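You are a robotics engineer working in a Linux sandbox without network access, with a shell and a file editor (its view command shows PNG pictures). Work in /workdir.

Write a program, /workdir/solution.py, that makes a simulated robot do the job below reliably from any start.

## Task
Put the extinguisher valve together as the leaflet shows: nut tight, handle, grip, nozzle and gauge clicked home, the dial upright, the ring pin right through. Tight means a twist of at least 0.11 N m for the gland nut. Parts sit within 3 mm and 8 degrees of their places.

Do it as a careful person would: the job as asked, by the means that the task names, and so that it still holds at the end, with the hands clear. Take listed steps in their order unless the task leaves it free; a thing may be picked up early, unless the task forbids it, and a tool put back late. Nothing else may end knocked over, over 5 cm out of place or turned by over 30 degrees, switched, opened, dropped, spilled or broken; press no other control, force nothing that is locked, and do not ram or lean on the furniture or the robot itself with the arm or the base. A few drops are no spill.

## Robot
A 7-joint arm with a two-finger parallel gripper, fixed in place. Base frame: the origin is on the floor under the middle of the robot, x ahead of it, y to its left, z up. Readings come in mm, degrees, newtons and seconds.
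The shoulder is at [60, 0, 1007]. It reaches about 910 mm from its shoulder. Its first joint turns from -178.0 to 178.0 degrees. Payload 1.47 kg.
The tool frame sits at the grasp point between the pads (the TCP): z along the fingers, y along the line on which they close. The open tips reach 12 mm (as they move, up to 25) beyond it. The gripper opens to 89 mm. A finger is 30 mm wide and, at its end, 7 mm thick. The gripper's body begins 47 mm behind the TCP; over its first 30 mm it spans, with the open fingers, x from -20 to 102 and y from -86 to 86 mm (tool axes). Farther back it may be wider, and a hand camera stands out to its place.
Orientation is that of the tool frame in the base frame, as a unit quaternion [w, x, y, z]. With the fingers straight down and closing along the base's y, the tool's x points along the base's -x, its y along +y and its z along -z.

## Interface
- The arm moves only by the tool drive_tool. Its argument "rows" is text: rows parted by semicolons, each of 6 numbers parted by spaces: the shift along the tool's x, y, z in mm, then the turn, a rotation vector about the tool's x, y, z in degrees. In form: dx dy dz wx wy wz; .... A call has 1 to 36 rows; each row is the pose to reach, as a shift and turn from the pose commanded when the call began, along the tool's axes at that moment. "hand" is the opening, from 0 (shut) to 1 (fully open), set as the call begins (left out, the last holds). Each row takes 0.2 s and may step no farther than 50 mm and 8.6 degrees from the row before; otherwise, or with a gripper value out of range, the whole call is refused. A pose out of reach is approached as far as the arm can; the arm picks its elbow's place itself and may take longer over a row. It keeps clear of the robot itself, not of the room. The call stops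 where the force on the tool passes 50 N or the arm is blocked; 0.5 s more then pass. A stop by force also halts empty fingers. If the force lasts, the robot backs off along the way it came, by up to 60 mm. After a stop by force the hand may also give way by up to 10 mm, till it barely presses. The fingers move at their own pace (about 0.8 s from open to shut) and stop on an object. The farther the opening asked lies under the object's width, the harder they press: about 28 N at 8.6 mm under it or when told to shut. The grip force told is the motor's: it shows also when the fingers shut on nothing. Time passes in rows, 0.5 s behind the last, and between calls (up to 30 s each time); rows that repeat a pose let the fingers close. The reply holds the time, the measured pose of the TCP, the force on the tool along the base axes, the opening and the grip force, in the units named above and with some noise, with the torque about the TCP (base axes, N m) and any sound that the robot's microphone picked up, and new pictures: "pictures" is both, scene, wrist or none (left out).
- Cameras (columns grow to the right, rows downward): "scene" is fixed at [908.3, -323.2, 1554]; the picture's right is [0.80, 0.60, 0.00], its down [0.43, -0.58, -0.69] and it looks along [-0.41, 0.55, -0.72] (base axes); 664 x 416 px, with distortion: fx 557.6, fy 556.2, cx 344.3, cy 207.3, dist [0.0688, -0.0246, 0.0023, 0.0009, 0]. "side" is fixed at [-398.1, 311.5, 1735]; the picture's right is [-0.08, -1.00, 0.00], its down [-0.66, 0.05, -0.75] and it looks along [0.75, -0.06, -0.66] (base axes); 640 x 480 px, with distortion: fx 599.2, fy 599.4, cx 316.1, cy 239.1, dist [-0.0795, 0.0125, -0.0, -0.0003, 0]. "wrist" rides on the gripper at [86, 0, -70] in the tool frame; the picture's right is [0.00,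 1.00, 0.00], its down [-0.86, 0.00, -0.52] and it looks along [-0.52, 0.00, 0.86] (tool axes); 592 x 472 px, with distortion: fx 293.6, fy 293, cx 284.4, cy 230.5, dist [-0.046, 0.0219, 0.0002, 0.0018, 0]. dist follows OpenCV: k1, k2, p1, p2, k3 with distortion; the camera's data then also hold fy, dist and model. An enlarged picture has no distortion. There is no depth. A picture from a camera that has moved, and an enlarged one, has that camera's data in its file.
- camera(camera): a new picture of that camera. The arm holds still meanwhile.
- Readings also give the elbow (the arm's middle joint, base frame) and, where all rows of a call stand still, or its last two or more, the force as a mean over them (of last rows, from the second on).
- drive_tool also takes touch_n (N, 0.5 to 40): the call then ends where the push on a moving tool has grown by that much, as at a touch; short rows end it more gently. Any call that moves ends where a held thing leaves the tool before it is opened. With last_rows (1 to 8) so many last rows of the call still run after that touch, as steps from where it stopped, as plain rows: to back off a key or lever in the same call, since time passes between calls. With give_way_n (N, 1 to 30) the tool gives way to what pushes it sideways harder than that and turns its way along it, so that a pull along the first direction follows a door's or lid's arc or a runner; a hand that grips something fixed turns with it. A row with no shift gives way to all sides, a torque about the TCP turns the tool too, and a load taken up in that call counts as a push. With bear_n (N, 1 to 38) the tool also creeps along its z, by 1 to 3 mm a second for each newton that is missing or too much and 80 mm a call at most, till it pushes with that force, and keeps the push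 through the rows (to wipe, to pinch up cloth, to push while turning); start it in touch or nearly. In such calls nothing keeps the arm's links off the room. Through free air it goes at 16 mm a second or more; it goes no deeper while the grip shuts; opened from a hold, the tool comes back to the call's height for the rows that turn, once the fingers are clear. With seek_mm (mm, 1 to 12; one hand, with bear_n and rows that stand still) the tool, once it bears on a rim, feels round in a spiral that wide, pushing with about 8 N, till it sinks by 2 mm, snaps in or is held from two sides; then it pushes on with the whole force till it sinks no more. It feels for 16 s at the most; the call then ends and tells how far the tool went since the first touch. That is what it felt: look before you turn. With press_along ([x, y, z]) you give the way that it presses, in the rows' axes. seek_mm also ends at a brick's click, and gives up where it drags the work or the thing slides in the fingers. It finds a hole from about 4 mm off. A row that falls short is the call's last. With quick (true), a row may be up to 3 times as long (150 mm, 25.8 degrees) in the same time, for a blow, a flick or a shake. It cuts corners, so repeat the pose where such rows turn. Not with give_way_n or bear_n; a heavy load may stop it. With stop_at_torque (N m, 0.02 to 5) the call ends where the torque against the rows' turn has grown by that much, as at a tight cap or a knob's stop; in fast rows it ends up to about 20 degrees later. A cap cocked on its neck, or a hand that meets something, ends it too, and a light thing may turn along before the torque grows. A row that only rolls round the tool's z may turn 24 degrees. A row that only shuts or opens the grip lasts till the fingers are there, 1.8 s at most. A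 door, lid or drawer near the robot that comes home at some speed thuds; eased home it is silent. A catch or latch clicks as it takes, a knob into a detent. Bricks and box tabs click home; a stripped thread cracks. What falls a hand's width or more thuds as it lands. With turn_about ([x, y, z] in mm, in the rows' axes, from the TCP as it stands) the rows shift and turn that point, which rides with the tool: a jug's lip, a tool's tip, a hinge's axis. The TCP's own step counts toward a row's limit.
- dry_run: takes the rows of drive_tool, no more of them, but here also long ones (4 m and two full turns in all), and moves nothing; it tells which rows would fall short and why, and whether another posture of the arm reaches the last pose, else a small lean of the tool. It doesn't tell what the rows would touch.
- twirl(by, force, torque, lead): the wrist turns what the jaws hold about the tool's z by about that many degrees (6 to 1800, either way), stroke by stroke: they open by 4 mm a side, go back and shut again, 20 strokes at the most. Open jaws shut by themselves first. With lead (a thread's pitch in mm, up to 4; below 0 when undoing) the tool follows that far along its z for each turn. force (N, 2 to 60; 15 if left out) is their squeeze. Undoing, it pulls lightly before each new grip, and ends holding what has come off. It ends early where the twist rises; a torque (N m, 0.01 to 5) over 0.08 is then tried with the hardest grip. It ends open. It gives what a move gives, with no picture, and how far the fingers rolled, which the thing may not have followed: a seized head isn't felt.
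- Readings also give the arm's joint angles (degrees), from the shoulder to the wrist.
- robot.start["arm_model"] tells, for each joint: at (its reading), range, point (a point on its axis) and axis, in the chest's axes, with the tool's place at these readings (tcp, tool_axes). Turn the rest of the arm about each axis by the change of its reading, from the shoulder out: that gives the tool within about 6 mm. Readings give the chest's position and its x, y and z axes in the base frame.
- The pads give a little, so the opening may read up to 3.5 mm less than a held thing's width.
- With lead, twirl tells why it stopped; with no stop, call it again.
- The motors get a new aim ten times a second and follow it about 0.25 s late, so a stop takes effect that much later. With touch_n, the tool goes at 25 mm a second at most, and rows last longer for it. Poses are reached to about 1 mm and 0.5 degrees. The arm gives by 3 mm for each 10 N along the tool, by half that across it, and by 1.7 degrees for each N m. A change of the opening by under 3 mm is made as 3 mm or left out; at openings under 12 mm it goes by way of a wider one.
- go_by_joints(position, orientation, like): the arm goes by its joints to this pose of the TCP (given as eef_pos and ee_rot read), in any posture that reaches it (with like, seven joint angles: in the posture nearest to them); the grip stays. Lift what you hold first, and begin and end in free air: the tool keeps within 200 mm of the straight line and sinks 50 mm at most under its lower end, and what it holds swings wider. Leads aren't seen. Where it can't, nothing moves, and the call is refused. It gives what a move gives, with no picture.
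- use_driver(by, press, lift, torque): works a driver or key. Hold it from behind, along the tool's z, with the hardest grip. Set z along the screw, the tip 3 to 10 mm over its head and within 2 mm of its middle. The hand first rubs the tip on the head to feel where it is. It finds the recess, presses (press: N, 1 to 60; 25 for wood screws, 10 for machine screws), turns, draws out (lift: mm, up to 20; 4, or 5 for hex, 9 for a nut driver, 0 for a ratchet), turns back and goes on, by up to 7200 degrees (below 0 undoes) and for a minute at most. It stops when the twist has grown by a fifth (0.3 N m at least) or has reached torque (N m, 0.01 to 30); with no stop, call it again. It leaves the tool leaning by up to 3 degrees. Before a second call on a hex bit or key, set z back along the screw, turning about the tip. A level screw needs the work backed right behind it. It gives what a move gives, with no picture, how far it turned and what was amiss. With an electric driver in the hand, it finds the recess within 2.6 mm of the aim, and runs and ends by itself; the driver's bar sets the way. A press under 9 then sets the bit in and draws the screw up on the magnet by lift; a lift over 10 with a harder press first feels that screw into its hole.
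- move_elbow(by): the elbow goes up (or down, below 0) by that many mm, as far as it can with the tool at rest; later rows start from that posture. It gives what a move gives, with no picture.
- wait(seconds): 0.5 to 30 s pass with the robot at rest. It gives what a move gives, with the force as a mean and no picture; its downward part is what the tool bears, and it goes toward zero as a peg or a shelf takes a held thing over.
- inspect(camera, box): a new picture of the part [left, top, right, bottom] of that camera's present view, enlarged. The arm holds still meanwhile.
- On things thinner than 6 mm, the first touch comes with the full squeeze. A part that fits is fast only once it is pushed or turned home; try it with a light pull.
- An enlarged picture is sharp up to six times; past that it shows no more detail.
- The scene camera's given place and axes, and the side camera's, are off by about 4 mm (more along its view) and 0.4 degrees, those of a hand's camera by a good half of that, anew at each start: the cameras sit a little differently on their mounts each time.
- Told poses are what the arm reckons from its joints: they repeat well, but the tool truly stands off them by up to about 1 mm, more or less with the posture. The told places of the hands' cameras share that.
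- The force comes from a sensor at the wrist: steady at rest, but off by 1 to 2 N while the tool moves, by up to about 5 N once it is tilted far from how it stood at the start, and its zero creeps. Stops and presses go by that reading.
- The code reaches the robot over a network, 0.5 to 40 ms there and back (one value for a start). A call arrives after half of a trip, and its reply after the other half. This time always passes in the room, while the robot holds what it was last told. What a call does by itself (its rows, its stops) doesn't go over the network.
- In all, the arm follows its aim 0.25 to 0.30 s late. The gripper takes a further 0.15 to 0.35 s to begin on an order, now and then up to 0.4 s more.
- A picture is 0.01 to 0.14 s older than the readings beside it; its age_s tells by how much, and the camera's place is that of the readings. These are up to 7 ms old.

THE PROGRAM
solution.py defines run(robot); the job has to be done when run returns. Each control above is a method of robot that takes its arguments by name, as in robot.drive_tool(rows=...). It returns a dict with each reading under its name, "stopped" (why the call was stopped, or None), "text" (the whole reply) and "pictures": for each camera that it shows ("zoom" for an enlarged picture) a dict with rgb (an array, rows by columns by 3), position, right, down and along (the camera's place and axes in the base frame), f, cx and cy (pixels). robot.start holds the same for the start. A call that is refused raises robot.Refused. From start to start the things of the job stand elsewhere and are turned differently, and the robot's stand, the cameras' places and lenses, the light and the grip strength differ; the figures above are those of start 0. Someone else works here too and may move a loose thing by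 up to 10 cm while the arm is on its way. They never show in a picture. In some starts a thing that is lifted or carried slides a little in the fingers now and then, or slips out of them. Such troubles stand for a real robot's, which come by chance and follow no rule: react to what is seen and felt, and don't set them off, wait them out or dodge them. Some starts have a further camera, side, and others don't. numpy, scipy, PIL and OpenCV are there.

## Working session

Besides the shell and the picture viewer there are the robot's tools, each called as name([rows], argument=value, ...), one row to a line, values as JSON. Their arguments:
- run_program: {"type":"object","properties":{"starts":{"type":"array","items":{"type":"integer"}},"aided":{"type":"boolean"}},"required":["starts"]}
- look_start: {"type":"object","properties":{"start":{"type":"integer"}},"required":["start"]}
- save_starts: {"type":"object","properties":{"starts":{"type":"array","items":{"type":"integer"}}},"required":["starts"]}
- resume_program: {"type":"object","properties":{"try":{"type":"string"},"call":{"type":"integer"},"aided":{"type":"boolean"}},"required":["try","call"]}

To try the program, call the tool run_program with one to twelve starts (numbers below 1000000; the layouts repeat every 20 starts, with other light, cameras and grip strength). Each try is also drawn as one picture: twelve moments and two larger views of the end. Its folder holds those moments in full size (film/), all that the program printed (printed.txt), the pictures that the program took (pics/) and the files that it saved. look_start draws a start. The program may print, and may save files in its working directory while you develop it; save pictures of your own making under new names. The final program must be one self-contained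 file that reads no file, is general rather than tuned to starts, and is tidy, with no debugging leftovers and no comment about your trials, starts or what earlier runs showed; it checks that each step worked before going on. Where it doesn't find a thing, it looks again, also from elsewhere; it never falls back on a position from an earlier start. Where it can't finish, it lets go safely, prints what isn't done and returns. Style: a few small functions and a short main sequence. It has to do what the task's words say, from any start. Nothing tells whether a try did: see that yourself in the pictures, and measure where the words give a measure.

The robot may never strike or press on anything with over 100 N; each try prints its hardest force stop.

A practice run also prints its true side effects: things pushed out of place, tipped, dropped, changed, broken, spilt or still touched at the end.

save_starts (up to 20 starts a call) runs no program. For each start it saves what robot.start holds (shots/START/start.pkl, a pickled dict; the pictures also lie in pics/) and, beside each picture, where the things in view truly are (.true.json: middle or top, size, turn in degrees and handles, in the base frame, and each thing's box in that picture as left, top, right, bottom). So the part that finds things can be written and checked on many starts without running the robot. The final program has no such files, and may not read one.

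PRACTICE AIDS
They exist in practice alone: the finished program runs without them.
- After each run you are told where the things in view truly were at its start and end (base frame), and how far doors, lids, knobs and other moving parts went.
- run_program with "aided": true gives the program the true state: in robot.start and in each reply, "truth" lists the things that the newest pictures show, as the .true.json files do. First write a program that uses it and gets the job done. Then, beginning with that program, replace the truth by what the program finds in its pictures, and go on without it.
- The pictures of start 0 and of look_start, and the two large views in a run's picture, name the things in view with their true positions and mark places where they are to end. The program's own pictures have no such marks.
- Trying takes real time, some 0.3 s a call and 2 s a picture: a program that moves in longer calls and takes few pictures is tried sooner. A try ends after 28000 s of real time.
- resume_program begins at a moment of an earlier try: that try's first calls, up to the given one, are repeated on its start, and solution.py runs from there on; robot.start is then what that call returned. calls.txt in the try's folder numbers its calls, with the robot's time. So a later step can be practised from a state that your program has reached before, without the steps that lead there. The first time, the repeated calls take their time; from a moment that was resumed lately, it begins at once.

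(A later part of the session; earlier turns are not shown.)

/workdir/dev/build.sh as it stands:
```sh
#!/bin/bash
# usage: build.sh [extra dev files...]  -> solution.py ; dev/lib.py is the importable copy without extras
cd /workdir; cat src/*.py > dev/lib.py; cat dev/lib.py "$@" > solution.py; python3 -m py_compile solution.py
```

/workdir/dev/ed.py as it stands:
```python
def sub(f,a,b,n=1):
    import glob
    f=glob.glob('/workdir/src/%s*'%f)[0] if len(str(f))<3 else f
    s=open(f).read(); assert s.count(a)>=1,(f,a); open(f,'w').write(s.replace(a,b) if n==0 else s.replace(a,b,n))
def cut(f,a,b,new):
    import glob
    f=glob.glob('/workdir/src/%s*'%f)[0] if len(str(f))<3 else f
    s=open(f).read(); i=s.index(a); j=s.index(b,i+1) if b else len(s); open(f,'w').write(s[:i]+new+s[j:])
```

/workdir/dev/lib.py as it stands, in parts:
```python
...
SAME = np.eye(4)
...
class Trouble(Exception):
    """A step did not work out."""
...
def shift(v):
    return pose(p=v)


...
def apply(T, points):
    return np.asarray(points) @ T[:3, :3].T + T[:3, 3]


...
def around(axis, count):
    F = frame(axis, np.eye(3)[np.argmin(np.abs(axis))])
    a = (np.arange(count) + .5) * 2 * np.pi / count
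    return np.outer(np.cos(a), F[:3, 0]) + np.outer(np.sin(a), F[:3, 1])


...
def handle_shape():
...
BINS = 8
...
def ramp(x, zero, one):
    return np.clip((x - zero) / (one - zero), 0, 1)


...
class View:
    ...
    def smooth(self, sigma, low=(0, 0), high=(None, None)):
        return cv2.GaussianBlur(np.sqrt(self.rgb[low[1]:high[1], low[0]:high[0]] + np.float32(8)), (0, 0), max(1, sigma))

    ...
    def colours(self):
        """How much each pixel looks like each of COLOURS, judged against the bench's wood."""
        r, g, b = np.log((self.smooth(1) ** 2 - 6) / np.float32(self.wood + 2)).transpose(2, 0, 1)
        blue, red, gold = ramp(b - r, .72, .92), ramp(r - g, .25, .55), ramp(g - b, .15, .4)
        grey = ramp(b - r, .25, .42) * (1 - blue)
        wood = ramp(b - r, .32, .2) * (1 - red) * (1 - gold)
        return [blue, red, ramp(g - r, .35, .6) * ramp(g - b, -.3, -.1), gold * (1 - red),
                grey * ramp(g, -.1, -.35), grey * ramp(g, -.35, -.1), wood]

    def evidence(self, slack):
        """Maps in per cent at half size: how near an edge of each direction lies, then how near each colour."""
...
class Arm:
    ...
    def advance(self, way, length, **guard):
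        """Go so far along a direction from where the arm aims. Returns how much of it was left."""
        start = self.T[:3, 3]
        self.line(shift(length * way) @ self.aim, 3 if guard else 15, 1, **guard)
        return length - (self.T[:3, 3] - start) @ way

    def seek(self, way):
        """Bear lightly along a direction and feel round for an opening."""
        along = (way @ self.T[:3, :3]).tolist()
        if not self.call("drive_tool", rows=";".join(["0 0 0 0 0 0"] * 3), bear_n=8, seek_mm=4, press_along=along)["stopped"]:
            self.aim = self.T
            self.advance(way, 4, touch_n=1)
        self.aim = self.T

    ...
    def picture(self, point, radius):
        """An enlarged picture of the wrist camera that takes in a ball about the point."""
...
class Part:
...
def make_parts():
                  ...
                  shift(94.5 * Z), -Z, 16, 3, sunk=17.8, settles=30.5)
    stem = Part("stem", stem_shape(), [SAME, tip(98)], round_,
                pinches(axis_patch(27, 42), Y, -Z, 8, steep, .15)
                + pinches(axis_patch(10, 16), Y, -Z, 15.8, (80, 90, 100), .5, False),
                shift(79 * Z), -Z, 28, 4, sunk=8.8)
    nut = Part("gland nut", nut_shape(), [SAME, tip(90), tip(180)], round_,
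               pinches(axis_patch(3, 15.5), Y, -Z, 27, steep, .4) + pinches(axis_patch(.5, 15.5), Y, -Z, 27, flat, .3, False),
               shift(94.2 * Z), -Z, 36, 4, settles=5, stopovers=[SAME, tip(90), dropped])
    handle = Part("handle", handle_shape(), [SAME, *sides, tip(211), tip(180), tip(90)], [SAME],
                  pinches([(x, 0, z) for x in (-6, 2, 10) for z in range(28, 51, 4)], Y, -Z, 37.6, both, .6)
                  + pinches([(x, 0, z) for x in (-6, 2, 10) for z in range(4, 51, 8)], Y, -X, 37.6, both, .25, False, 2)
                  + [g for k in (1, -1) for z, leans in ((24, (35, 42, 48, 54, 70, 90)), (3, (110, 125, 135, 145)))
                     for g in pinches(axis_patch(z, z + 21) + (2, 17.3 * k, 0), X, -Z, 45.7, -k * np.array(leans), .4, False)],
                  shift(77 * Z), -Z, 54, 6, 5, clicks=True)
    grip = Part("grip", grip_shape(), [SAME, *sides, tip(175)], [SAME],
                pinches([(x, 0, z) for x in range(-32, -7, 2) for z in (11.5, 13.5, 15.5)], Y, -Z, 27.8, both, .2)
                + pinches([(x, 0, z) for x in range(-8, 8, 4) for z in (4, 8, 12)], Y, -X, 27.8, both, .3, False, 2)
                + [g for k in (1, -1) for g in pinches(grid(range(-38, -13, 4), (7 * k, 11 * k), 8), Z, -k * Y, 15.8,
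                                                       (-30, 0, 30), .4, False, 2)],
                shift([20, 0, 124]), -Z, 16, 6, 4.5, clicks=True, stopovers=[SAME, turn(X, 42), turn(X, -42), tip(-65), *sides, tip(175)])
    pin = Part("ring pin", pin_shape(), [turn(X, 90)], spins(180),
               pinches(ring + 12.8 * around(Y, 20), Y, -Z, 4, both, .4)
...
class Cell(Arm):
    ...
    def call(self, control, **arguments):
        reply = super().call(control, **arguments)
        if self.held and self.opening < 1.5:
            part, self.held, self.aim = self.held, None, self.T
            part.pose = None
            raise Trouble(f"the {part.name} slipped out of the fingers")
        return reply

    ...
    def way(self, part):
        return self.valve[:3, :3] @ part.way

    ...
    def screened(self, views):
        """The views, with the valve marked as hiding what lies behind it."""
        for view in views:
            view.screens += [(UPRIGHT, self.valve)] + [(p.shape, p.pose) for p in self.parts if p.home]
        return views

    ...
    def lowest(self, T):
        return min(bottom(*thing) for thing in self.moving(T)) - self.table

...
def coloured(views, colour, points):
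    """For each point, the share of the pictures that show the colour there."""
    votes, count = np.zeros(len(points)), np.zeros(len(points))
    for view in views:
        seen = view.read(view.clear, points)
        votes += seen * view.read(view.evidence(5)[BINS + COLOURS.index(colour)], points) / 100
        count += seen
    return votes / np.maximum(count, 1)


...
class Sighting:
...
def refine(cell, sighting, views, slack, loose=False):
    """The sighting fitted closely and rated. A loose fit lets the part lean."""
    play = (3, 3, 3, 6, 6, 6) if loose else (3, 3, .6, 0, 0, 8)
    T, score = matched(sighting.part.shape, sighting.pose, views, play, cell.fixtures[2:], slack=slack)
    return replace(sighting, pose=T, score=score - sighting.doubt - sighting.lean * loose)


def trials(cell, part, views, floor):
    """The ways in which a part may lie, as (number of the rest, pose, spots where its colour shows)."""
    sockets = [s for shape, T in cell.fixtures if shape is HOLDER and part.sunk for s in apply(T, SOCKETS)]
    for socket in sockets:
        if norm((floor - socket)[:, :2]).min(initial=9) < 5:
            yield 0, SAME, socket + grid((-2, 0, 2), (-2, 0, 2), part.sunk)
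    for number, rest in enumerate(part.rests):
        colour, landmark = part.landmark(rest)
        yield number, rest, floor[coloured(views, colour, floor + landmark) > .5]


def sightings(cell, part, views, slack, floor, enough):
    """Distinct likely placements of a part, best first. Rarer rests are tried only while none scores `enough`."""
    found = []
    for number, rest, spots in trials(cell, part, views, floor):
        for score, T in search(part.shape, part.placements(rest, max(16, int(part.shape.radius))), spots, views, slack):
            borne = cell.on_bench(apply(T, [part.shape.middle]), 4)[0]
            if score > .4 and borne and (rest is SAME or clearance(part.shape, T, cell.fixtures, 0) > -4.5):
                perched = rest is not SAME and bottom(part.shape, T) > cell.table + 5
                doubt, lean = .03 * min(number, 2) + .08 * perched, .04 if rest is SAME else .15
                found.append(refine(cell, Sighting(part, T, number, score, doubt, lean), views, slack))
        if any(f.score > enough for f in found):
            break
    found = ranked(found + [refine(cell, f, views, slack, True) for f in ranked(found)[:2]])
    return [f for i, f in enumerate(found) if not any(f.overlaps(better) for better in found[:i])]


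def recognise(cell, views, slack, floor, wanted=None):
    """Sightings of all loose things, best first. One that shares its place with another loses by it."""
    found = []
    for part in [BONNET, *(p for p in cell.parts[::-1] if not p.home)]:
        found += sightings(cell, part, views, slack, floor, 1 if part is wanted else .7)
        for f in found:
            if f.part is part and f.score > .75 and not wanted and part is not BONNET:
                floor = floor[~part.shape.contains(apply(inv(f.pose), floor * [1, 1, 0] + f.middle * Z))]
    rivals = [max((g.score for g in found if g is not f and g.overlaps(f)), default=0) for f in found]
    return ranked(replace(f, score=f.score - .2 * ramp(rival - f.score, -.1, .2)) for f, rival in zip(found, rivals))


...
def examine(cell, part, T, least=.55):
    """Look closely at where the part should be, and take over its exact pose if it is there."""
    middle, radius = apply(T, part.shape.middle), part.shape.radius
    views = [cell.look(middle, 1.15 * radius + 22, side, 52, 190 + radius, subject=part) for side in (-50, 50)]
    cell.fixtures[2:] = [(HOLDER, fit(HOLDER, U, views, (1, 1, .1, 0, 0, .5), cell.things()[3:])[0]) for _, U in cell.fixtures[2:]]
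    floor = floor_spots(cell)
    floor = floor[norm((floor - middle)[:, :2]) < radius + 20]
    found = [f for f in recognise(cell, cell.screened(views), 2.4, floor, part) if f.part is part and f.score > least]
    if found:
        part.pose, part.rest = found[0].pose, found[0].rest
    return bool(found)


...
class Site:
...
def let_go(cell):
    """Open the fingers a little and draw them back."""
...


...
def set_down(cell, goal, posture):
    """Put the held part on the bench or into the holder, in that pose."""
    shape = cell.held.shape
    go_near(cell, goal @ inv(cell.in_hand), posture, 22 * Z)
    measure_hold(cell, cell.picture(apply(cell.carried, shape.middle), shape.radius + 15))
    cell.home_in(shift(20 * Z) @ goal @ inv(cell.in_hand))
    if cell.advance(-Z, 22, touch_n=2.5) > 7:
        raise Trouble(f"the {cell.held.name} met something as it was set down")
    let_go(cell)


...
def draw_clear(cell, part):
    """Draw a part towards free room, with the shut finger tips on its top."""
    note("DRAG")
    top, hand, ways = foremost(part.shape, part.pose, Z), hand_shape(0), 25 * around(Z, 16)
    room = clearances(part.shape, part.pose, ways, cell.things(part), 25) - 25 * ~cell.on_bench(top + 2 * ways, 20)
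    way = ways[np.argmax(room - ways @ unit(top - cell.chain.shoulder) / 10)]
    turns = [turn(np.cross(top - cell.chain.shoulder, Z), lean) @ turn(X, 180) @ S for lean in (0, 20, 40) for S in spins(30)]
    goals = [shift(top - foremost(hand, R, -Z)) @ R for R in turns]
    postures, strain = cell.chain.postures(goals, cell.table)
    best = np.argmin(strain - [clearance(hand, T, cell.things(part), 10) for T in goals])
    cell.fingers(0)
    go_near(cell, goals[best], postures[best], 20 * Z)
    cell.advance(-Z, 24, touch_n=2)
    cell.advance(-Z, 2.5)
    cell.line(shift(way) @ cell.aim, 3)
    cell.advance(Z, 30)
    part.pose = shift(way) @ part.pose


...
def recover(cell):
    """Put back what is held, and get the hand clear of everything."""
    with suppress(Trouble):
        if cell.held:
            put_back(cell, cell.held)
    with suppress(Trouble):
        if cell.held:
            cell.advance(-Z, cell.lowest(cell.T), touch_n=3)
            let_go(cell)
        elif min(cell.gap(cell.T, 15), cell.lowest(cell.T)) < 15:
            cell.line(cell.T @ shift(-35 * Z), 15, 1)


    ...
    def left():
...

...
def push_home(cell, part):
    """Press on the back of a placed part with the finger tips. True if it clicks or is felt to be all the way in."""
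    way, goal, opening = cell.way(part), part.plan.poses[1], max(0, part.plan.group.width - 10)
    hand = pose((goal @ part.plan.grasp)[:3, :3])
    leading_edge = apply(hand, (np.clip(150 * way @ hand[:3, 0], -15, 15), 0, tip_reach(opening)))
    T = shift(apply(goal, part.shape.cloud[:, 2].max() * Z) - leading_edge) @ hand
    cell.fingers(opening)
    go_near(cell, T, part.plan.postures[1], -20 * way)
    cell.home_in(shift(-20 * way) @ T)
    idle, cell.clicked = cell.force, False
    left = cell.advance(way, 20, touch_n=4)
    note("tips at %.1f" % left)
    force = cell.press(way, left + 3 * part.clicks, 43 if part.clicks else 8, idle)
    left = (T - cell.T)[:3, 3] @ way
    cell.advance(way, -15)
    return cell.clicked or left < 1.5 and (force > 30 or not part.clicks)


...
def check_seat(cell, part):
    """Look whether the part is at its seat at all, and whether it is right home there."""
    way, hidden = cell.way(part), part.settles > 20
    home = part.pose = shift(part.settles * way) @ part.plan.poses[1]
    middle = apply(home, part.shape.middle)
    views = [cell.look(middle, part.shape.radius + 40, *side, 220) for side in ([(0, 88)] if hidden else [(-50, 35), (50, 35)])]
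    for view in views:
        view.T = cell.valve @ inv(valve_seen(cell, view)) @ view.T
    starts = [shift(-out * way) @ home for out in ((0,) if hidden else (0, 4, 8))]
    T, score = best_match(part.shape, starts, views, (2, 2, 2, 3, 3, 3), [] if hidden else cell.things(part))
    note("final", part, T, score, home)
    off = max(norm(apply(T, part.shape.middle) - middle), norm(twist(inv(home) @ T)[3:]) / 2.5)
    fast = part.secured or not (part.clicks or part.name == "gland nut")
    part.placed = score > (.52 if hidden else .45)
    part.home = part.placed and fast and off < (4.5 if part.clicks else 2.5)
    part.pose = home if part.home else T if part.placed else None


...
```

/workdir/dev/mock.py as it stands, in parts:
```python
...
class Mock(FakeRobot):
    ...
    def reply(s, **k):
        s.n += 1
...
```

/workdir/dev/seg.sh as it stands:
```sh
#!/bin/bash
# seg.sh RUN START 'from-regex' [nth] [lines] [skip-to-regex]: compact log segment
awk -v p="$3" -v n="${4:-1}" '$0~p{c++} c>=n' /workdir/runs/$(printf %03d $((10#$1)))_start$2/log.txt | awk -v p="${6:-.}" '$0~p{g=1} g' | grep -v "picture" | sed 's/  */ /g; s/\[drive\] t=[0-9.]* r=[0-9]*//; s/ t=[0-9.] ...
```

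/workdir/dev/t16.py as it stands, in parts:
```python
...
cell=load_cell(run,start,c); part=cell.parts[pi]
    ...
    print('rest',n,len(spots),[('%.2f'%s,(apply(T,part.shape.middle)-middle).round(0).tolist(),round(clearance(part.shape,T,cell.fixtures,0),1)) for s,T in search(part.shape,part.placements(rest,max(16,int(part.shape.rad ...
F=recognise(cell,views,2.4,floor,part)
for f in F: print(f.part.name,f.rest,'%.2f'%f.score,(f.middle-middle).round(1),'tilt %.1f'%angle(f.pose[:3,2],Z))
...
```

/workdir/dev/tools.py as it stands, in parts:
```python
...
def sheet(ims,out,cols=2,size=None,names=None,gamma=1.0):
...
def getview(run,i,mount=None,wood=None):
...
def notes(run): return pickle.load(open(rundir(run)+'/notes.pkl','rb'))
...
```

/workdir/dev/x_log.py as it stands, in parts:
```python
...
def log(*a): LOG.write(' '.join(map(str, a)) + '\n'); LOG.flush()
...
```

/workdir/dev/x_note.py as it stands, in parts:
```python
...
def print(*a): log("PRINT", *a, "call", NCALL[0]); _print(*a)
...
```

```bash
cd /workdir; python3 dev/odd.py 030 13 18 12 | cut -c1-200; for s in 13 12 14; do grep "^PLAN" runs/030_start$s/log.txt | cut -c6-90 | tr '\n' ';' | sed 's/  */ /g'; echo; done
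```

```text
== 030_start12
  PLAN spring rest 1 STOPOVER 14.1 w 14 tilts [0, 0] at [14. -70. 7.] call 60
  inhand spring p29 0.93 moved [-0. 0.1 -0.9] turn [0. -0.4 -0.] err [0.3 0.4 0.6] tilt 179/1
  final spring p30 0.80 moved [-0.4 -0. -0.1] turn [-0.2 -0.8 -0.] err [0.3 1.4 -0.1] tilt 180/1
  final nut p42 0.91 moved [0.1 0. 4.1] turn [-0.1 -0.3 -0.] err [-0.2 1.4 1.5] tilt 0/0
  PRINT the handle met something as it was set down call 198
  REFUSED 251 go_by_joints was refused: it found no way there; nothing moved from q [10.6 -23.4 18.5 132.1 -26.6 68.9 110.4] {'position': array([291.96,
  PLAN nozzle rest 0 STOPOVER 10.6 w 55.2 tilts [4, 4] at [228. -70. 9.] call 473
  left 6.4 call 517 nozzle
  END calls 559 real 938 s cpu 181 s rss 226 home 11111111
== 030_start13
  final nut p38 0.90 moved [0. -0.1 4.5] turn [-0.1 0.1 -0.] err [0.2 1.2 0.2] tilt 0/0
  REFUSED 333 go_by_joints was refused: it found no way there; nothing moved from q [24.1 46.9 -12.7 41.2 -5.8 85.6 54.8] {'position': array([580.32, 22
  inhand pin p88 0.90 moved [0.2 0. -0.2] turn [0.1 0.1 0.] err [-2.4 -0.3 -0.9] tilt 90/90
  PLAN gauge rest 1 STOPOVER 14.2 w 16 tilts [44, 45] at [287. 39. 14.] call 362
  pregrasp gauge p93 0.91 moved [0.4 2.5 0.1] turn [-0.2 0. 0.] err [-0.1 -0.3 -0.7] tilt 90/90
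  REFUSED 373 go_by_joints was refused: it found no way there; nothing moved from q [-5.3 47.9 -0.2 62.6 49.2 59.1 91.2] {'position': array([533.55, 118
  PLAN gauge rest 1 STOPOVER 7.5 w 30 tilts [59, 30] at [61. -140. 15.] call 396
  tips at -0.3 call 474
  tips at 0.6 call 503
  PLAN nozzle rest 0 STOPOVER 12.5 w 55.2 tilts [15, 4] at [288. -4. 9.] call 532
  left 6.4 call 575 nozzle
  END calls 625 real 931 s cpu 171 s rss 230 home 11111111
== 030_start18
  left 10.3 call 104 stem
  final nut p38 0.91 moved [-0.1 0. 4.2] turn [0.1 0. 0.] err [0.3 -0. 1.6] tilt 0/0
  pregrasp pin p59 0.80 moved [0.2 1.1 -0.] turn [0. -0. -0.1] err [0.1 -0.9 0.] tilt 4/0
  inhand gauge p66 0.73 moved [-0. -0.5 -0.4] turn [0.3 -0.1 -0.] err [-0.3 2. -2.5] tilt 95/90
  left 10.7 call 304 gauge
  left 7.0 call 345 nozzle
  left 6.4 call 357 nozzle
  final nozzle p74 0.82 moved [4.2 -0.1 -0.5] turn [-0.8 -1.2 -0.] err [0.4 -0.1 0.6] tilt 91/91
  tips at 3.5 call 386
  END calls 429 real 628 s cpu 60 s rss 209 home 11111111
spring rest 0 SEAT 0.4 w 14 tilts [0, 0] at [ 117. -117. 12.] call 61;stem rest 0 SEAT 0.6 w 8 tilts [0, 0] at [102. -67. 22.] call 90;gland nut rest 0 SEAT 2.2 w 27 tilts [0, 0] at [ -96. -169. 8.] call 123;handle rest 1 STOPOVER 6.2 w 45.7 tilts [42, 48] at [-154. 18. 19.] call 165;handle rest 0 SEAT 0.5 w 37.6 tilts [0, 0] at [-100. -101. 27.] call 248;grip rest 0 SEAT 2.6 w 27.8 tilts [0, 0] at [-215. -107. 8.] call 285;ring pin rest 0 SEAT 2.9 w 4 tilts [16, 90] at [174. 46. 41.] call 324;gauge rest 1 STOPOVER 14.2 w 16 tilts [44, 45] at [287. 39. 14.] call 362;gauge rest 1 STOPOVER 7.5 w 30 tilts [59, 30] at [ 61. -140. 15.] call 396;gauge rest 0 SEAT 1.9 w 30 tilts [14, 79] at [-200. -22. 12.] call 425;nozzle rest 0 STOPOVER 12.5 w 55.2 tilts [15, 4] at [288. -4.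 9.] call 532;nozzle rest 0 SEAT 2.6 w 19.4 tilts [40, 46] at [ 60. -140. 9.] call 559;
spring rest 1 STOPOVER 14.1 w 14 tilts [0, 0] at [ 14. -70. 7.] call 60;spring rest 1 SEAT 4.9 w 14 tilts [59, 30] at [ 280. -160. 7.] call 88;stem rest 0 SEAT 0.6 w 8 tilts [0, 0] at [ 30. -88. 22.] call 116;gland nut rest 0 SEAT 2.2 w 27 tilts [0, 0] at [ 57. -156. 8.] call 145;handle rest 1 STOPOVER 5.4 w 45.7 tilts [35, 54] at [-155. 24. 19.] call 184;handle rest 1 STOPOVER 4.5 w 45.7 tilts [47, 42] at [-180. -39. 19.] call 213;handle rest 0 SEAT 0.4 w 37.6 tilts [0, 0] at [-180. 58. 27.] call 326;grip rest 0 SEAT 2.8 w 27.8 tilts [0, 0] at [-127. -116. 8.] call 358;ring pin rest 0 SEAT 3.5 w 4 tilts [13, 89] at [134. 43. 40.] call 396;gauge rest 0 SEAT 2.3 w 30 tilts [29, 69] at [257. 110. 12.] call 430;nozzle rest 0 STOPOVER 10.6 w 55.2 tilts [4, 4] at [228. -70. 9.] call 473;nozzle rest 0 SEAT 2.4 w 19.4 tilts [40, 44] at [-220. -81. 9.] call 499;
spring rest 0 SEAT 0.4 w 14 tilts [0, 0] at [ 199. -170. 11.] call 60;spring rest 0 SEAT 0.4 w 14 tilts [0, 0] at [ 157. -129. 11.] call 108;stem rest 0 SEAT 0.6 w 8 tilts [0, 0] at [-4. 90. 22.] call 134;gland nut rest 0 SEAT 2.2 w 27 tilts [0, 0] at [-107. -15. 8.] call 164;handle rest 1 STOPOVER 6.5 w 45.7 tilts [19, 69] at [-148. 88. 19.] call 205;handle rest 1 STOPOVER 5.7 w 45.7 tilts [48, 42] at [-239. 40. 19.] call 275;handle rest 1 STOPOVER 5.8 w 45.7 tilts [36, 54] at [-239. 41. 19.] call 316;handle rest 2 STOPOVER 5.7 w 45.7 tilts [48, 42] at [-169. 35. 19.] call 352;handle rest 1 STOPOVER 5.8 w 45.7 tilts [42, 48] at [-238. 41. 19.] call 364;handle rest 0 SEAT 0.4 w 37.6 tilts [0, 0] at [-164. 15. 27.] call 422;grip rest 0 SEAT 2.6 w 27.8 tilts [0, 0] at [-167. -116. 8.] call 461;ring pin rest 0 SEAT 3.8 w 4 tilts [28, 89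] at [100. 45. 41.] call 497;gauge rest 0 SEAT 5.2 w 30 tilts [15, 79] at [159. 58. 21.] call 530;nozzle rest 0 SEAT 3.2 w 19.4 tilts [15, 20] at [271. -94. 9.] call 607;
```

```bash
cd /workdir; W=130 dev/seg.sh 30 12 'PLAN handle' 1 70 | grep -v "go_by" | head -56
```

```text
PLAN handle rest 1 STOPOVER 5.4 w 45.7 tilts [35, 54] at [-155 24 19] call 184
 185  [-105.8 -14.1 162] w 54.2 F [-0 0.1 0.4] | [-156 25 19] 90/149.0 
 187  [-198.2 56.2 82.4] w 54.2 F [-0.1 1.1 0.4] | [-156 25 19] 90/149.0 
 pregrasp handle p47 0.77 moved [-0.3 0 -0] turn [0 -0.5 -0] err [-0.1 1.4 0.2] tilt 90/90
 189  [-196.2 47.2 69.6] w 54.2 F [0.2 0.6 0.2] | [-156 25 19] 90/149.0 
 190  [-192.2 30.4 45.1] w 54.2 F [0.1 0.8 0.7] | [-156 25 19] 90/149.0 
 191  [-192.2 30.5 45.3] w 46.0 F [0.2 0.7 0.5] | [-156 25 19] 90/149.0 
 192  [-192.1 29.9 69.6] w 46.0 F [0.4 0.8 0] | [-155 25 43] 90/149.0 tool [4.5 34.6 30] 
 193  [-191.8 29.8 196.5] w 46.0 F [0.6 0.8 -0.1] | [-155 25 170] 90/149.0 tool [4.6 34.4 29.8] 
 195  [-196.8 -0.3 63.8] w 46.0 F [-0.7 0.7 -0.8] | [-180 -41 50] 0/30.0 tool [4.1 34.6 29.4] 
 inhand handle p48 0.70 moved [-0.3 -0 -0.2] turn [0.4 0.1 -0] err [-0.4 -0.4 1.3] tilt 0/0
 197  [-197.1 -0.2 61.7] w 46.0 F [-0.4 0.8 -1] | [-180 -40 48] 0/30.0 tool [4.5 33.8 30] 
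 198  [-197.9 0.4 48.1] w 46.0 F [-0.6 0.8 -0.4] | [-181 -40 34] 0/30.0 tool [3.9 34.5 29.9] st 7
PRINT the handle met something as it was set down; trying again call 198
 199  [-196.7 -0.3 192.1] w 46.0 F [-0.7 1.1 -0.7] | [-179 -41 178] 0/30.0 tool [4.3 34.4 30.6] 
 201  [-217.3 -32.8 66.8] w 46.0 F [0.4 0.7 -0.1] | [-180 -38 40] 90/149.0 tool [4.5 34.6 30] 
 inhand handle p49 0.80 moved [0.1 -0.3 -0.1] turn [0.5 -0 -0.1] err [0.1 1.7 -0.3] tilt 90/91
 203  [-217.6 -32.9 65.5] w 46.0 F [0.6 0.6 -0.4] | [-180 -38 39] 90/149.0 tool [4.1 35 29.6] 
 204  [-216.9 -33.3 65.3] w 46.0 F [0.5 0.6 -0.1] | [-180 -38 39] 89/149.0 tool [3.6 34.8 29.8] 
 205  [-216.8 -33.3 46] w 46.0 F [0.1 0.6 0.7] | [-180 -38 19] 89/149.0 tool [4.1 34.7 30.3] st 9
 206  [-216.8 -33.3 46] w 55.0 F [0.4 0.7 0.4] | [-180 -38 19] 90/149.0 
 207  [-222.7 -10.7 78.7] w 55.4 F [0.6 0.6 0.1] | [-180 -38 19] 90/149.0 
CHECKPOINT handle 207
 208  [-222.5 -11 131.8] w 55.4 F [0.4 0.5 -0.3] | [-180 -38 19] 90/149.0 
 210  [-223.1 -84.4 163.1] w 88.9 F [0.1 0.1 0.1] | [-180 -38 19] 90/149.0 
PLAN handle rest 1 STOPOVER 4.5 w 45.7 tilts [47, 42] at [-180 -39 19] call 213
 214  [-129 -74.7 163] w 55.0 F [0.6 0.2 0.4] | [-180 -38 19] 90/149.0 
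 217  [-224.9 -0.8 73] w 55.0 F [0.2 1.1 0.2] | [-180 -38 19] 90/149.0 
 pregrasp handle p52 0.69 moved [-0.3 -0.1 -0.1] turn [0 0 0] err [-0.2 1.4 0.3] tilt 90/90
 219  [-221.7 -11.6 62.9] w 55.0 F [0.4 1.1 0.4] | [-180 -38 19] 90/149.0 
 220  [-222.7 -10.9 62.9] w 55.0 F [0.4 1.3 0.4] | [-180 -38 19] 90/149.0 
 221  [-217.4 -32.3 43.6] w 55.0 F [0.4 0.9 0.5] | [-180 -38 19] 90/149.0 
 222  [-217.5 -32.3 43.6] w 46.0 F [0.4 1 0.6] | [-180 -38 19] 90/149.0 
 223  [-217.3 -32.6 67.8] w 46.0 F [0.4 0.6 -0.2] | [-180 -38 43] 90/149.0 tool [9.3 34.6 27.1] 
 224  [-217.6 -33.2 244] w 46.0 F [0.5 0.8 -0.1] | [-180 -39 220] 90/149.0 tool [8 34.6 27.3] 
 226  [-146.6 32.5 65] w 46.0 F [0.8 0.4 0.1] | [-179 60 50] 1/-120.0 tool [8.1 35.1 27.3] 
 inhand handle p53 0.81 moved [0.9 0.2 -0.4] turn [0.2 -0 -0] err [-0.3 1.1 1.2] tilt 1/0
 228  [-147.1 32.7 63.2] w 46.0 F [1.1 0.6 -0.1] | [-180 59 48] 1/-120.0 tool [8.2 34.3 27.7] 
 229  [-147.5 33.3 62.7] w 46.0 F [1.3 0.5 0] | [-181 60 48] 0/-120.0 tool [8.5 34.4 27.7] 
 230  [-147.6 33.4 41.7] w 46.0 F [1.1 0.5 0.6] | [-181 60 27] 0/-120.0 tool [8.4 34.3 27.7] 
 231  [-146.7 32.6 41.5] w 55.0 F [1.2 0.5 0.4] | [-180 59 27] 0/-120.0 
 232  [-121 40 71.8] w 55.0 F [0.8 0.3 0.4] | [-180 59 27] 0/-120.0 
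CHECKPOINT handle 232
 233  [-120.9 39.5 132] w 55.0 F [1.1 0.6 0.4] | [-180 59 27] 0/-120.0 
 235  [-224.5 15.5 169.6] w 88.9 F [0.2 -0 -0.1] | [-180 59 27] 0/-120.0 
 252  [1.4 -193.7 293.3] w 88.9 F [0.2 0.1 -0.2] | [-180 59 27] 0/-120.0 
 253  [-56.7 -204.9 286.8] w 88.9 F [0.4 -0.4 0.2] | [-180 59 27] 0/-120.0 
 254  [-113.1 -194.2 273] w 88.9 F [0.4 -0.1 -0] | [-180 59 27] 0/-120.0 
```

```bash
cd /workdir; grep -A12 "CHECKPOINT handle 232" runs/030_start12/log.txt | grep picture; V=1 dev/py dev/t16.py 30 12 232 54 3 | cut -c1-300
```

```text
    236 [picture 54]
    238 [picture 55]
    240 [picture 56]
    242 [picture 57]
    244 [picture 58]
{'name': 'carrying handle', 'centre': [425.0, 417.0, 777.0], 'size': [115.0, 38.0, 54.0], 'yaw': -120.0, 'tilt': 0, 'foot_top_z': [750.0, 804.0]}
rest 0 70 [('0.60', [-3.0, -1.0, 0.0], np.float64(0.0))]
rest 1 31 []
rest 2 31 [('0.41', [1.0, -12.0, -8.0], np.float64(0.0))]
rest 3 36 [('0.37', [-7.0, -14.0, -12.0], np.float64(0.0)), ('0.31', [15.0, -10.0, -12.0], np.float64(0.0))]
rest 4 73 [('0.35', [-4.0, -22.0, 0.0], np.float64(0.0)), ('0.31', [-30.0, -8.0, 0.0], np.float64(0.0))]
rest 5 163 []
handle 0 0.51 [-1.8 -0.4  0.3] tilt 0.0
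nozzle 0 0.42 [ 10.7  17.7 -17.7] tilt 85.7
```

View /workdir/v/a.png

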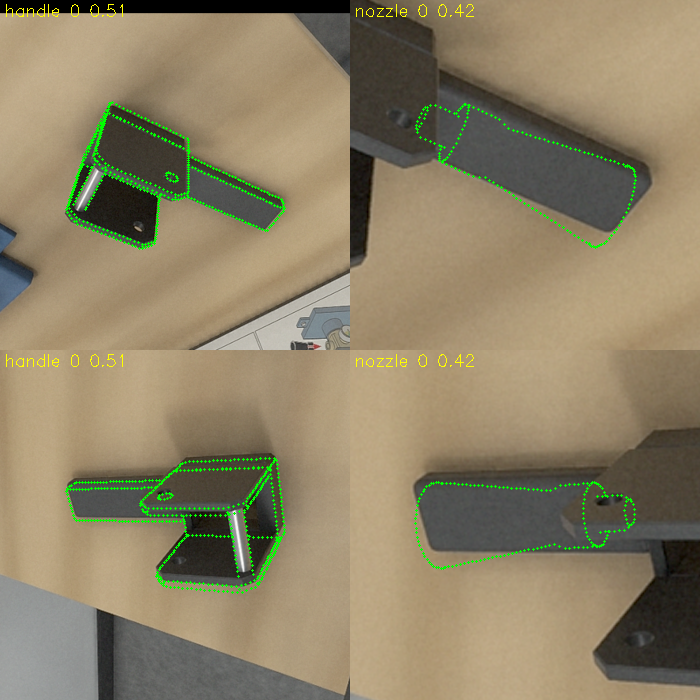

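```bash
cd /workdir; cat > /tmp/s.py <<'EOF'
from tools import *
from lib import *
ims=[]
for r,k in (((30,12),54),((30,12),55),((30,14),127),((30,7),22),((30,13),60),((30,18),45)):
    w=notes(r)[0]['wood']; v=getview(r,k,None,w); rr,g,b=np.log((v.smooth(1)**2-6)/np.float32(w+2)).transpose(2,0,1)
    C=v.colours(); col=np.zeros_like(v.rgb); col[...,0]=255*C[5]; col[...,2]=255*C[4]; col[...,1]=255*ramp(g,-.5,-.7)
    ims+=[v.rgb,col]; print(r,w,'wood g percentiles',np.percentile(g[C[6]>.9],[.5,2,10,50,90]).round(2))
sheet(ims,'v/a.png',4,(330,260))
EOF
dev/py /tmp/s.py
```

```text
(30, 12) [149. 123.  87.] wood g percentiles [-2.38 -1.96 -0.37 -0.04  0.12]
(30, 12) [149. 123.  87.] wood g percentiles [-2.16 -1.74 -0.49 -0.01  0.11]
(30, 14) [143. 127.  93.] wood g percentiles [-1.98 -1.77 -0.25  0.14  0.24]
(30, 7) [127. 108.  79.] wood g percentiles [-0.92 -0.61 -0.36 -0.18 -0.09]
(30, 13) [131. 109.  79.] wood g percentiles [-2.13 -1.71 -0.43 -0.08  0.07]
(30, 18) [119. 105.  79.] wood g percentiles [-2.43 -1.73 -0.49 -0.09  0.04]
```

View /workdir/v/a.png

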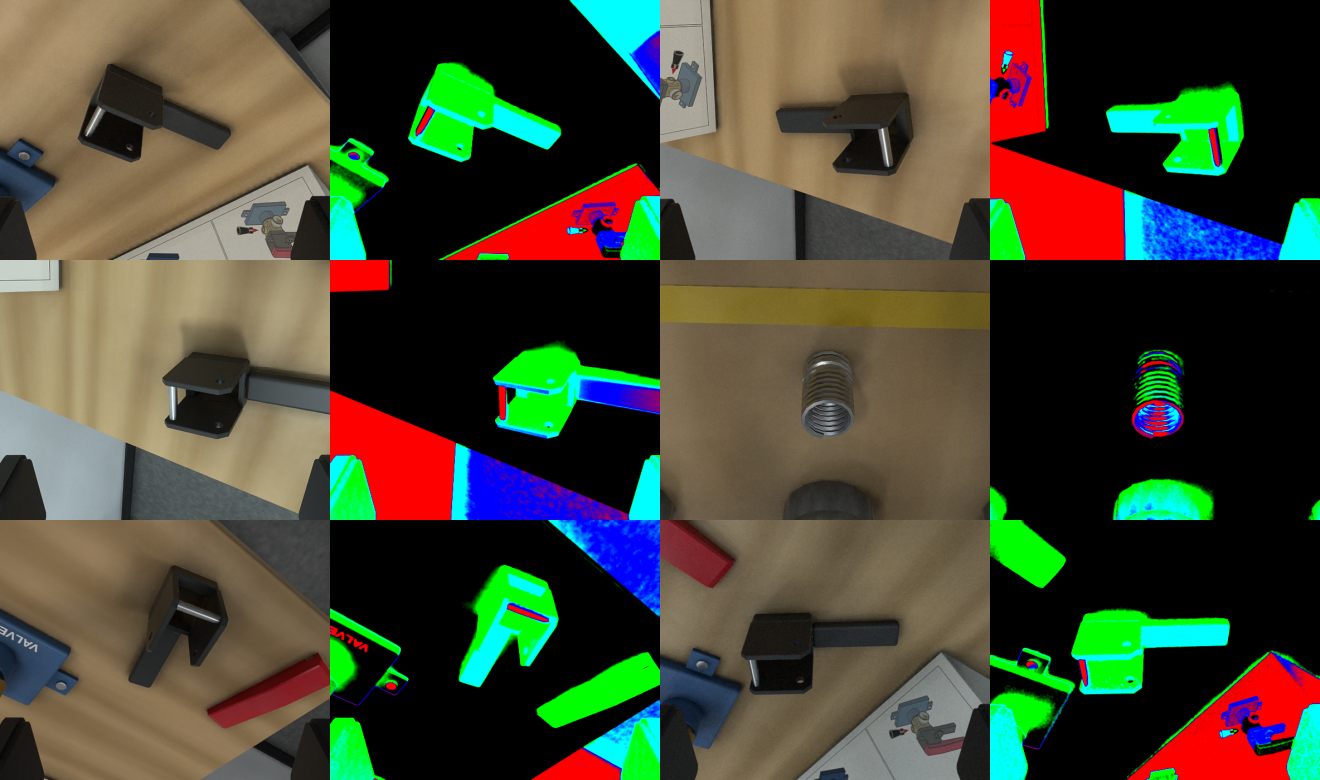

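```bash
cd /workdir; grep -n "\.rest\b" src/* dev/*.py | cut -c1-140 | head -30; cat > /tmp/e1.py <<'EOF'
from ed import *
sub(3, '''        return [blue, red, ramp(g - r, .35, .6) * ramp(g - b, -.3, -.1), gold * (1 - red),
                grey * ramp(g, -.1, -.35), grey * ramp(g, -.35, -.1), wood]''',
'''        dark = np.maximum(grey * ramp(g, -.1, -.35), ramp(g, -.7, -1) * (1 - red) * (1 - blue))
        return [blue, red, ramp(g - r, .35, .6) * ramp(g - b, -.3, -.1), gold * (1 - red), dark, grey * ramp(g, -.35, -.1), wood]''')
sub(7, 'view.evidence(5)[BINS', 'view.evidence(view.f / 120)[BINS')
sub(7, 'floor[coloured(views, colour, floor + landmark) > .5]', 'floor[coloured(views, colour, floor + landmark) > .45]')
sub(7, '''    """Distinct likely placements of a part, best first. Rarer rests are tried only while none scores `enough`."""
    found = []
''', '''    """Distinct likely placements of a part, best first. Rarer rests are tried only while none scores `enough`."""
    found = [refine(cell, Sighting(part, T, 0, 0, .03, .1), views, slack) for T in expected]
''')
sub(7, 'def sightings(cell, part, views, slack, floor, enough):', 'def sightings(cell, part, views, slack, floor, expected=()):')
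sub(7, 'Rarer rests are tried only while none scores `enough`.', 'Unless it is expected here, rarer rests are tried only if need be.')
sub(7, 'if any(f.score > enough for f in found):', 'if not expected and any(f.score > .7 for f in found):')
sub(7, 'def recognise(cell, views, slack, floor, wanted=None):', 'def recognise(cell, views, slack, floor, wanted=None, expected=()):')
sub(7, 'sightings(cell, part, views, slack, floor, 1 if part is wanted else .7)', 'sightings(cell, part, views, slack, floor, expected if part is wanted else ())')
sub(7, 'recognise(cell, cell.screened(views), 2.4, floor, part) if', 'recognise(cell, cell.screened(views), 2.4, floor, part, [T]) if')
sub(5, '''    handle = Part("handle", handle_shape(), [SAME, *sides, tip(211), tip(180), tip(90)], [SAME],''',
'''    lying = [SAME, *sides, tip(211), tip(180), tip(90)]
    handle = Part("handle", handle_shape(), lying + [tip(-5.7) @ S for S in sides], [SAME],''')
sub(5, 'shift(77 * Z), -Z, 54, 6, 5, clicks=True)', 'shift(77 * Z), -Z, 54, 6, 5, clicks=True, stopovers=lying)')
sub(6, '''        if self.held and self.opening < 1.5:''', '''        if self.held and (self.opening < 1.5 or "left the tool" in str(reply.get("stopped"))):''')
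sub(4, '''    def seek(self, way):''', '''    def lower(self, length):
        """Go down to a light touch, twice over because the sensor's noise can feign one. Returns the length left."""
        return self.advance(-Z, self.advance(-Z, length, touch_n=2.5), touch_n=2.5)

    def seek(self, way):''')
sub(9, '''    if cell.advance(-Z, 22, touch_n=2.5) > 7:
        raise Trouble(f"the {cell.held.name} met something as it was set down")
    let_go(cell)
''', '''    if cell.lower(22) > 7:
        raise Trouble(f"the {part.name} met something as it was set down")
    let_go(cell)
    part.pose = goal
''')
sub(9, '''    shape = cell.held.shape
    go_near''', '''    part = cell.held
    go_near''')
sub(9, 'cell.picture(apply(cell.carried, shape.middle), shape.radius + 15)', 'cell.picture(apply(cell.carried, part.shape.middle), part.shape.radius + 15)')
sub(9, 'cell.advance(-Z, 24, touch_n=2)', 'cell.lower(24)')
sub(9, 'cell.advance(-Z, cell.lowest(cell.T), touch_n=3)', 'cell.lower(cell.lowest(cell.T))')
sub(9, '''    way, goal, opening = cell.way(part), part.plan.poses[1], max(0, part.plan.group.width - 10)
''', '''    way, goal = cell.way(part), part.plan.poses[1]
    opening = 8 if part.name == "gauge" else max(0, part.plan.group.width - 10)
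''')
sub(9, '''    part.placed = score > (.52 if hidden else .45)
''', '''    rim_bare = coloured(views, "bright", apply(cell.valve, 10 * around(Z, 24) + 99 * Z)).mean() < .05
    part.placed = score > .52 and rim_bare if hidden else score > .45
''')
EOF
dev/py /tmp/e1.py; sed -i 's/F=recognise(cell,views,2.4,floor,part)/F=recognise(cell,views,2.4,floor,part,[part.pose] if part.pose is not None and not os.environ.get("NOPRIOR") else [shift(9000*X)])/' dev/t16.py; grep -n "recognise" dev/*.py | cut -c1-200; bash dev/build.sh dev/x_log.py dev/x_note.py
```

```text
src/7_find.py:198:        part.pose, part.rest = found[0].pose, found[0].rest
dev/e10.py:15:        out[part.name] = n, ok, part.pose, part.rest
dev/e11.py:15:            if not plan or (part.name == "gauge" and part.rest):
dev/lib.py:1252:        part.pose, part.rest = found[0].pose, found[0].rest
dev/t10.py:8:        n,ok,p.pose,p.rest=I['out'][p.name]
dev/t10.py:21:        o+='|%s %d r%d e%.1f t%d %s'%(p.name.split()[-1][:3],100*f[0].score,f[0].rest,norm((f[0].middle-c)[:2]),min(angle(f[0]
dev/t11.py:11:            g=min(p.guesses,key=lambda g:norm(g.middle-c));d[p.name]=g.pose,g.rest
dev/t11.py:15:    for p in cell.parts: p.pose,p.rest=I['parts'][p.name]
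dev/t14.py:11:    for p,(p.pose,p.rest,p.home,p.placed,pl) in zip(cell.parts,I["parts"]): pass
dev/t14.py:21:    for f in recognise(cell,views,3,floor_spots(cell)): print(f.part.name,f.rest,'%.2f'%f.score,apply(inv(cell.valve),f.middle
dev/t16.py:16:for f in F: print(f.part.name,f.rest,'%.2f'%f.score,(f.middle-middle).round(1),'tilt %.1f'%angle(f.pose[:3,2],Z))
dev/t16.py:18:if F: sheet([crop(v,f.part.shape,[f.pose],350,margin=1.6) for v in views for f in F],'v/a.png',len(F),names=['%s %d %.2f'%(f.p
dev/t6.py:15:        o+='|%s %s %s'%(p.name.split()[-1][:3],'%d r%d e%d'%(100*f[good[0]].score,f[good[0]].rest,err[good[0]]) if good else 'M
dev/t9.py:16:    print([(round(x.score,2),x.rest,x.middle-c) for x in f][:4])
dev/t9.py:17:    f=recognise(cell,vs,3,c);print([(x.part.name,round(x.score,2),x.rest,x.middle-c) for x in f][:4])
dev/x_note.py:8:        return log("PLAN", p.name, "rest", p.rest, "SEAT" if pl.seating else "STOPOVER", "%.1f" % pl.cost, "w", pl.group.wid
dev/x_note.py:38:        parts=[(p.pose, p.rest, p.home, p.placed, p.plan and dict(vars(p.plan), group=p.holds.index(p.plan.group))) for p i
dev/x_note.py:48:    for p, (p.pose, p.rest, p.home, p.placed, pl) in zip(cell.parts, I["parts"]):
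dev/lib.py:1206:def recognise(cell, views, slack, floor, wanted=None):
dev/lib.py:1232:    found, loose = recognise(cell, views, 3, floor_spots(cell)), [p for p in cell.parts if not p.home]
dev/lib.py:1250:    found = [f for f in recognise(cell, cell.screened(views), 2.4, floor, part) if f.part is part and f.score > least]
dev/t10.py:18:        found=recognise(cell,vs,2.4,floor,p);f=[x for x in found if x.part is p]
dev/t14.py:21:    for f in recognise(cell,views,3,floor_spots(cell)): print(f.part.name,f.rest,'%.2f'%f.score,apply(inv(cell.valve),f.middle).round(0))
dev/t16.py:15:F=recognise(cell,views,2.4,floor,part,[part.pose] if part.pose is not None and not os.environ.get("NOPRIOR") else [shift(9000*X)])
dev/t6.py:10:    found=recognise(cell,vs,3,floor_spots(cell))
dev/t9.py:17:    f=recognise(cell,vs,3,c);print([(x.part.name,round(x.score,2),x.rest,x.middle-c) for x in f][:4])
```

```bash
cd /workdir; sed -i 's/found=recognise(cell,vs,2.4,floor,p)/found=recognise(cell,vs,2.4,floor,p,[shift(9000*X)])/' dev/t10.py; (for a in "30 12 232 54 3" "30 14 357 122 3" "30 7 50 22 0"; do echo "$a"; dev/py dev/t16.py $a | tail -n +2 | head -3; echo noprior; NOPRIOR=1 dev/py dev/t16.py $a | tail -n +2| head -3; done; dev/py dev/t10.py all 17:21 18:23 2>&1 | tail -20 | cut -c1-200) > /tmp/a.txt 2>&1 & (dev/py dev/t6.py 0 2 3 5 7 12 13 14 18 19 2>&1 | cut -c1-230); wait; cat /tmp/a.txt
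```

```text
 0 h1.2 0.5 L(4 0)|spr 86 r0 e0 54|ste 84 r0 e0 -|nut 90 r0 e0 46|han 84 r1 e1 -|gri 84 r0 e0 -|pin 87 r0 e1 -|gau 88 r0 e1 -|noz 90 r0 e0 - |B [94, 94, 92, 50] 12s
 2 h2.3 -0.3 L(3 0)|spr 85 r0 e3 43|ste 83 r0 e2 -|nut 90 r0 e2 44|han 80 r1 e3 -|gri 87 r0 e2 -|pin 91 r0 e2 -|gau 81 r0 e2 -|noz 81 r0 e2 - |B [91, 91, 89, 45] 15s
 3 h0.7 0.3 L(5 1)|spr 61 r1 e0 -|ste 78 r0 e0 -|nut 90 r0 e0 41|han 87 r1 e0 -|gri 78 r0 e0 -|pin 87 r0 e1 -|gau 86 r0 e0 -|noz 75 r0 e0 50 |B [92, 91, 91, 52, 45] 16s
 5 h1.4 -0.3 L(6 -1)|spr 77 r0 e2 -|ste 81 r0 e1 41|nut 92 r0 e2 45|han 81 r1 e2 -|gri 79 r0 e1 -|pin 91 r0 e3 -|gau 86 r0 e1 -|noz 82 r0 e1 - |B [94, 91, 91, 51, 44] 16s
 7 h1.3 -0.5 L(5 0)|spr 66 r0 e2 50|ste 83 r0 e1 -|nut 93 r0 e1 40|han 87 r1 e1 -|gri 76 r0 e2 -|pin 74 r0 e2 -|gau 83 r0 e2 -|noz 85 r0 e1 - |B [96, 95, 95, 51, 40] 16s
12 h2.2 0.3 L(6 -1)|spr 69 r1 e1 52|ste 80 r0 e1 -|nut 94 r0 e1 45|han 85 r1 e1 -|gri 71 r0 e1 -|pin 91 r0 e1 -|gau 87 r0 e1 -|noz 85 r0 e1 - |B [94, 94, 94, 49, 49, 47] 16s
13 h0.6 -0.4 L(7 0)|spr 70 r0 e1 58|ste 64 r0 e0 49|nut 85 r0 e0 -|han 75 r1 e1 -|gri 79 r0 e2 -|pin 77 r0 e1 -|gau 67 r1 e1 -|noz 80 r0 e0 - |B [84, 81, 80, 43] 17s
14 h1.7 -0.3 L(5 0)|spr 83 r0 e1 -|ste 85 r0 e1 -|nut 93 r0 e1 61|han 85 r1 e1 -|gri 79 r0 e2 -|pin 91 r0 e0 -|gau 90 r0 e1 -|noz 85 r0 e2 44 |B [95, 95, 95, 46] 14s
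18 h0.7 0.1 L(3 0)|spr 77 r0 e0 54|ste 78 r0 e0 -|nut 87 r0 e0 43|han 81 r1 e0 -|gri 78 r0 e1 -|pin 93 r0 e1 -|gau 80 r0 e0 41|noz 86 r0 e0 - |B [93, 91, 90, 50, 43] 13s
19 h0.7 -0.0 L(4 0)|spr 81 r0 e2 50|ste 76 r0 e1 -|nut 88 r0 e1 -|han 77 r1 e1 -|gri 74 r0 e1 -|pin 91 r0 e2 -|gau 88 r0 e0 -|noz 88 r0 e1 - |B [87, 85, 85, 43, 40] 13s
30 12 232 54 3
handle 0 0.81 [-0.2 -0.7 -1.2] tilt 0.1
nozzle 0 0.54 [ -7.3 -30.4 -17.6] tilt 85.7
noprior
handle 0 0.80 [-0.3 -0.9 -0.1] tilt 0.0
nozzle 0 0.55 [ -7.3 -30.4 -17.6] tilt 85.7
30 14 357 122 3
handle 7 0.81 [-1.6 -0.3 -0.5] tilt 90.0
noprior
handle 7 0.81 [-1.6 -0.3 -0.5] tilt 90.0
30 7 50 22 0
spring 0 0.93 [-0.5 -1.8 -0.1] tilt 0.0
noprior
spring 0 0.93 [-0.5 -1.8 -0.1] tilt 0.0
17:21|spr 89 r0 e0.9 t0 |ste 90 r0 e1.3 t0 |nut 93 r0 e0.7 t0 |han 85 r1 e1.1 t0 |gri 75 r0 e0.5 t0 |pin 92 r0 e1.0 t3 |gau 95 r0 e1.5 t0 sp45|noz 97 r0 e0.9 t0  28s
18:23|spr 79 r1 e0.4 t0 |ste 95 r0 e0.7 t0 |nut 94 r0 e0.3 t0 |han 91 r1 e0.9 t0 no43|gri 84 r0 e0.5 t0 |pin 83 r0 e0.5 t0 |gau 90 r0 e0.5 t0 bo42|noz 92 r0 e0.6 t0  23s
```

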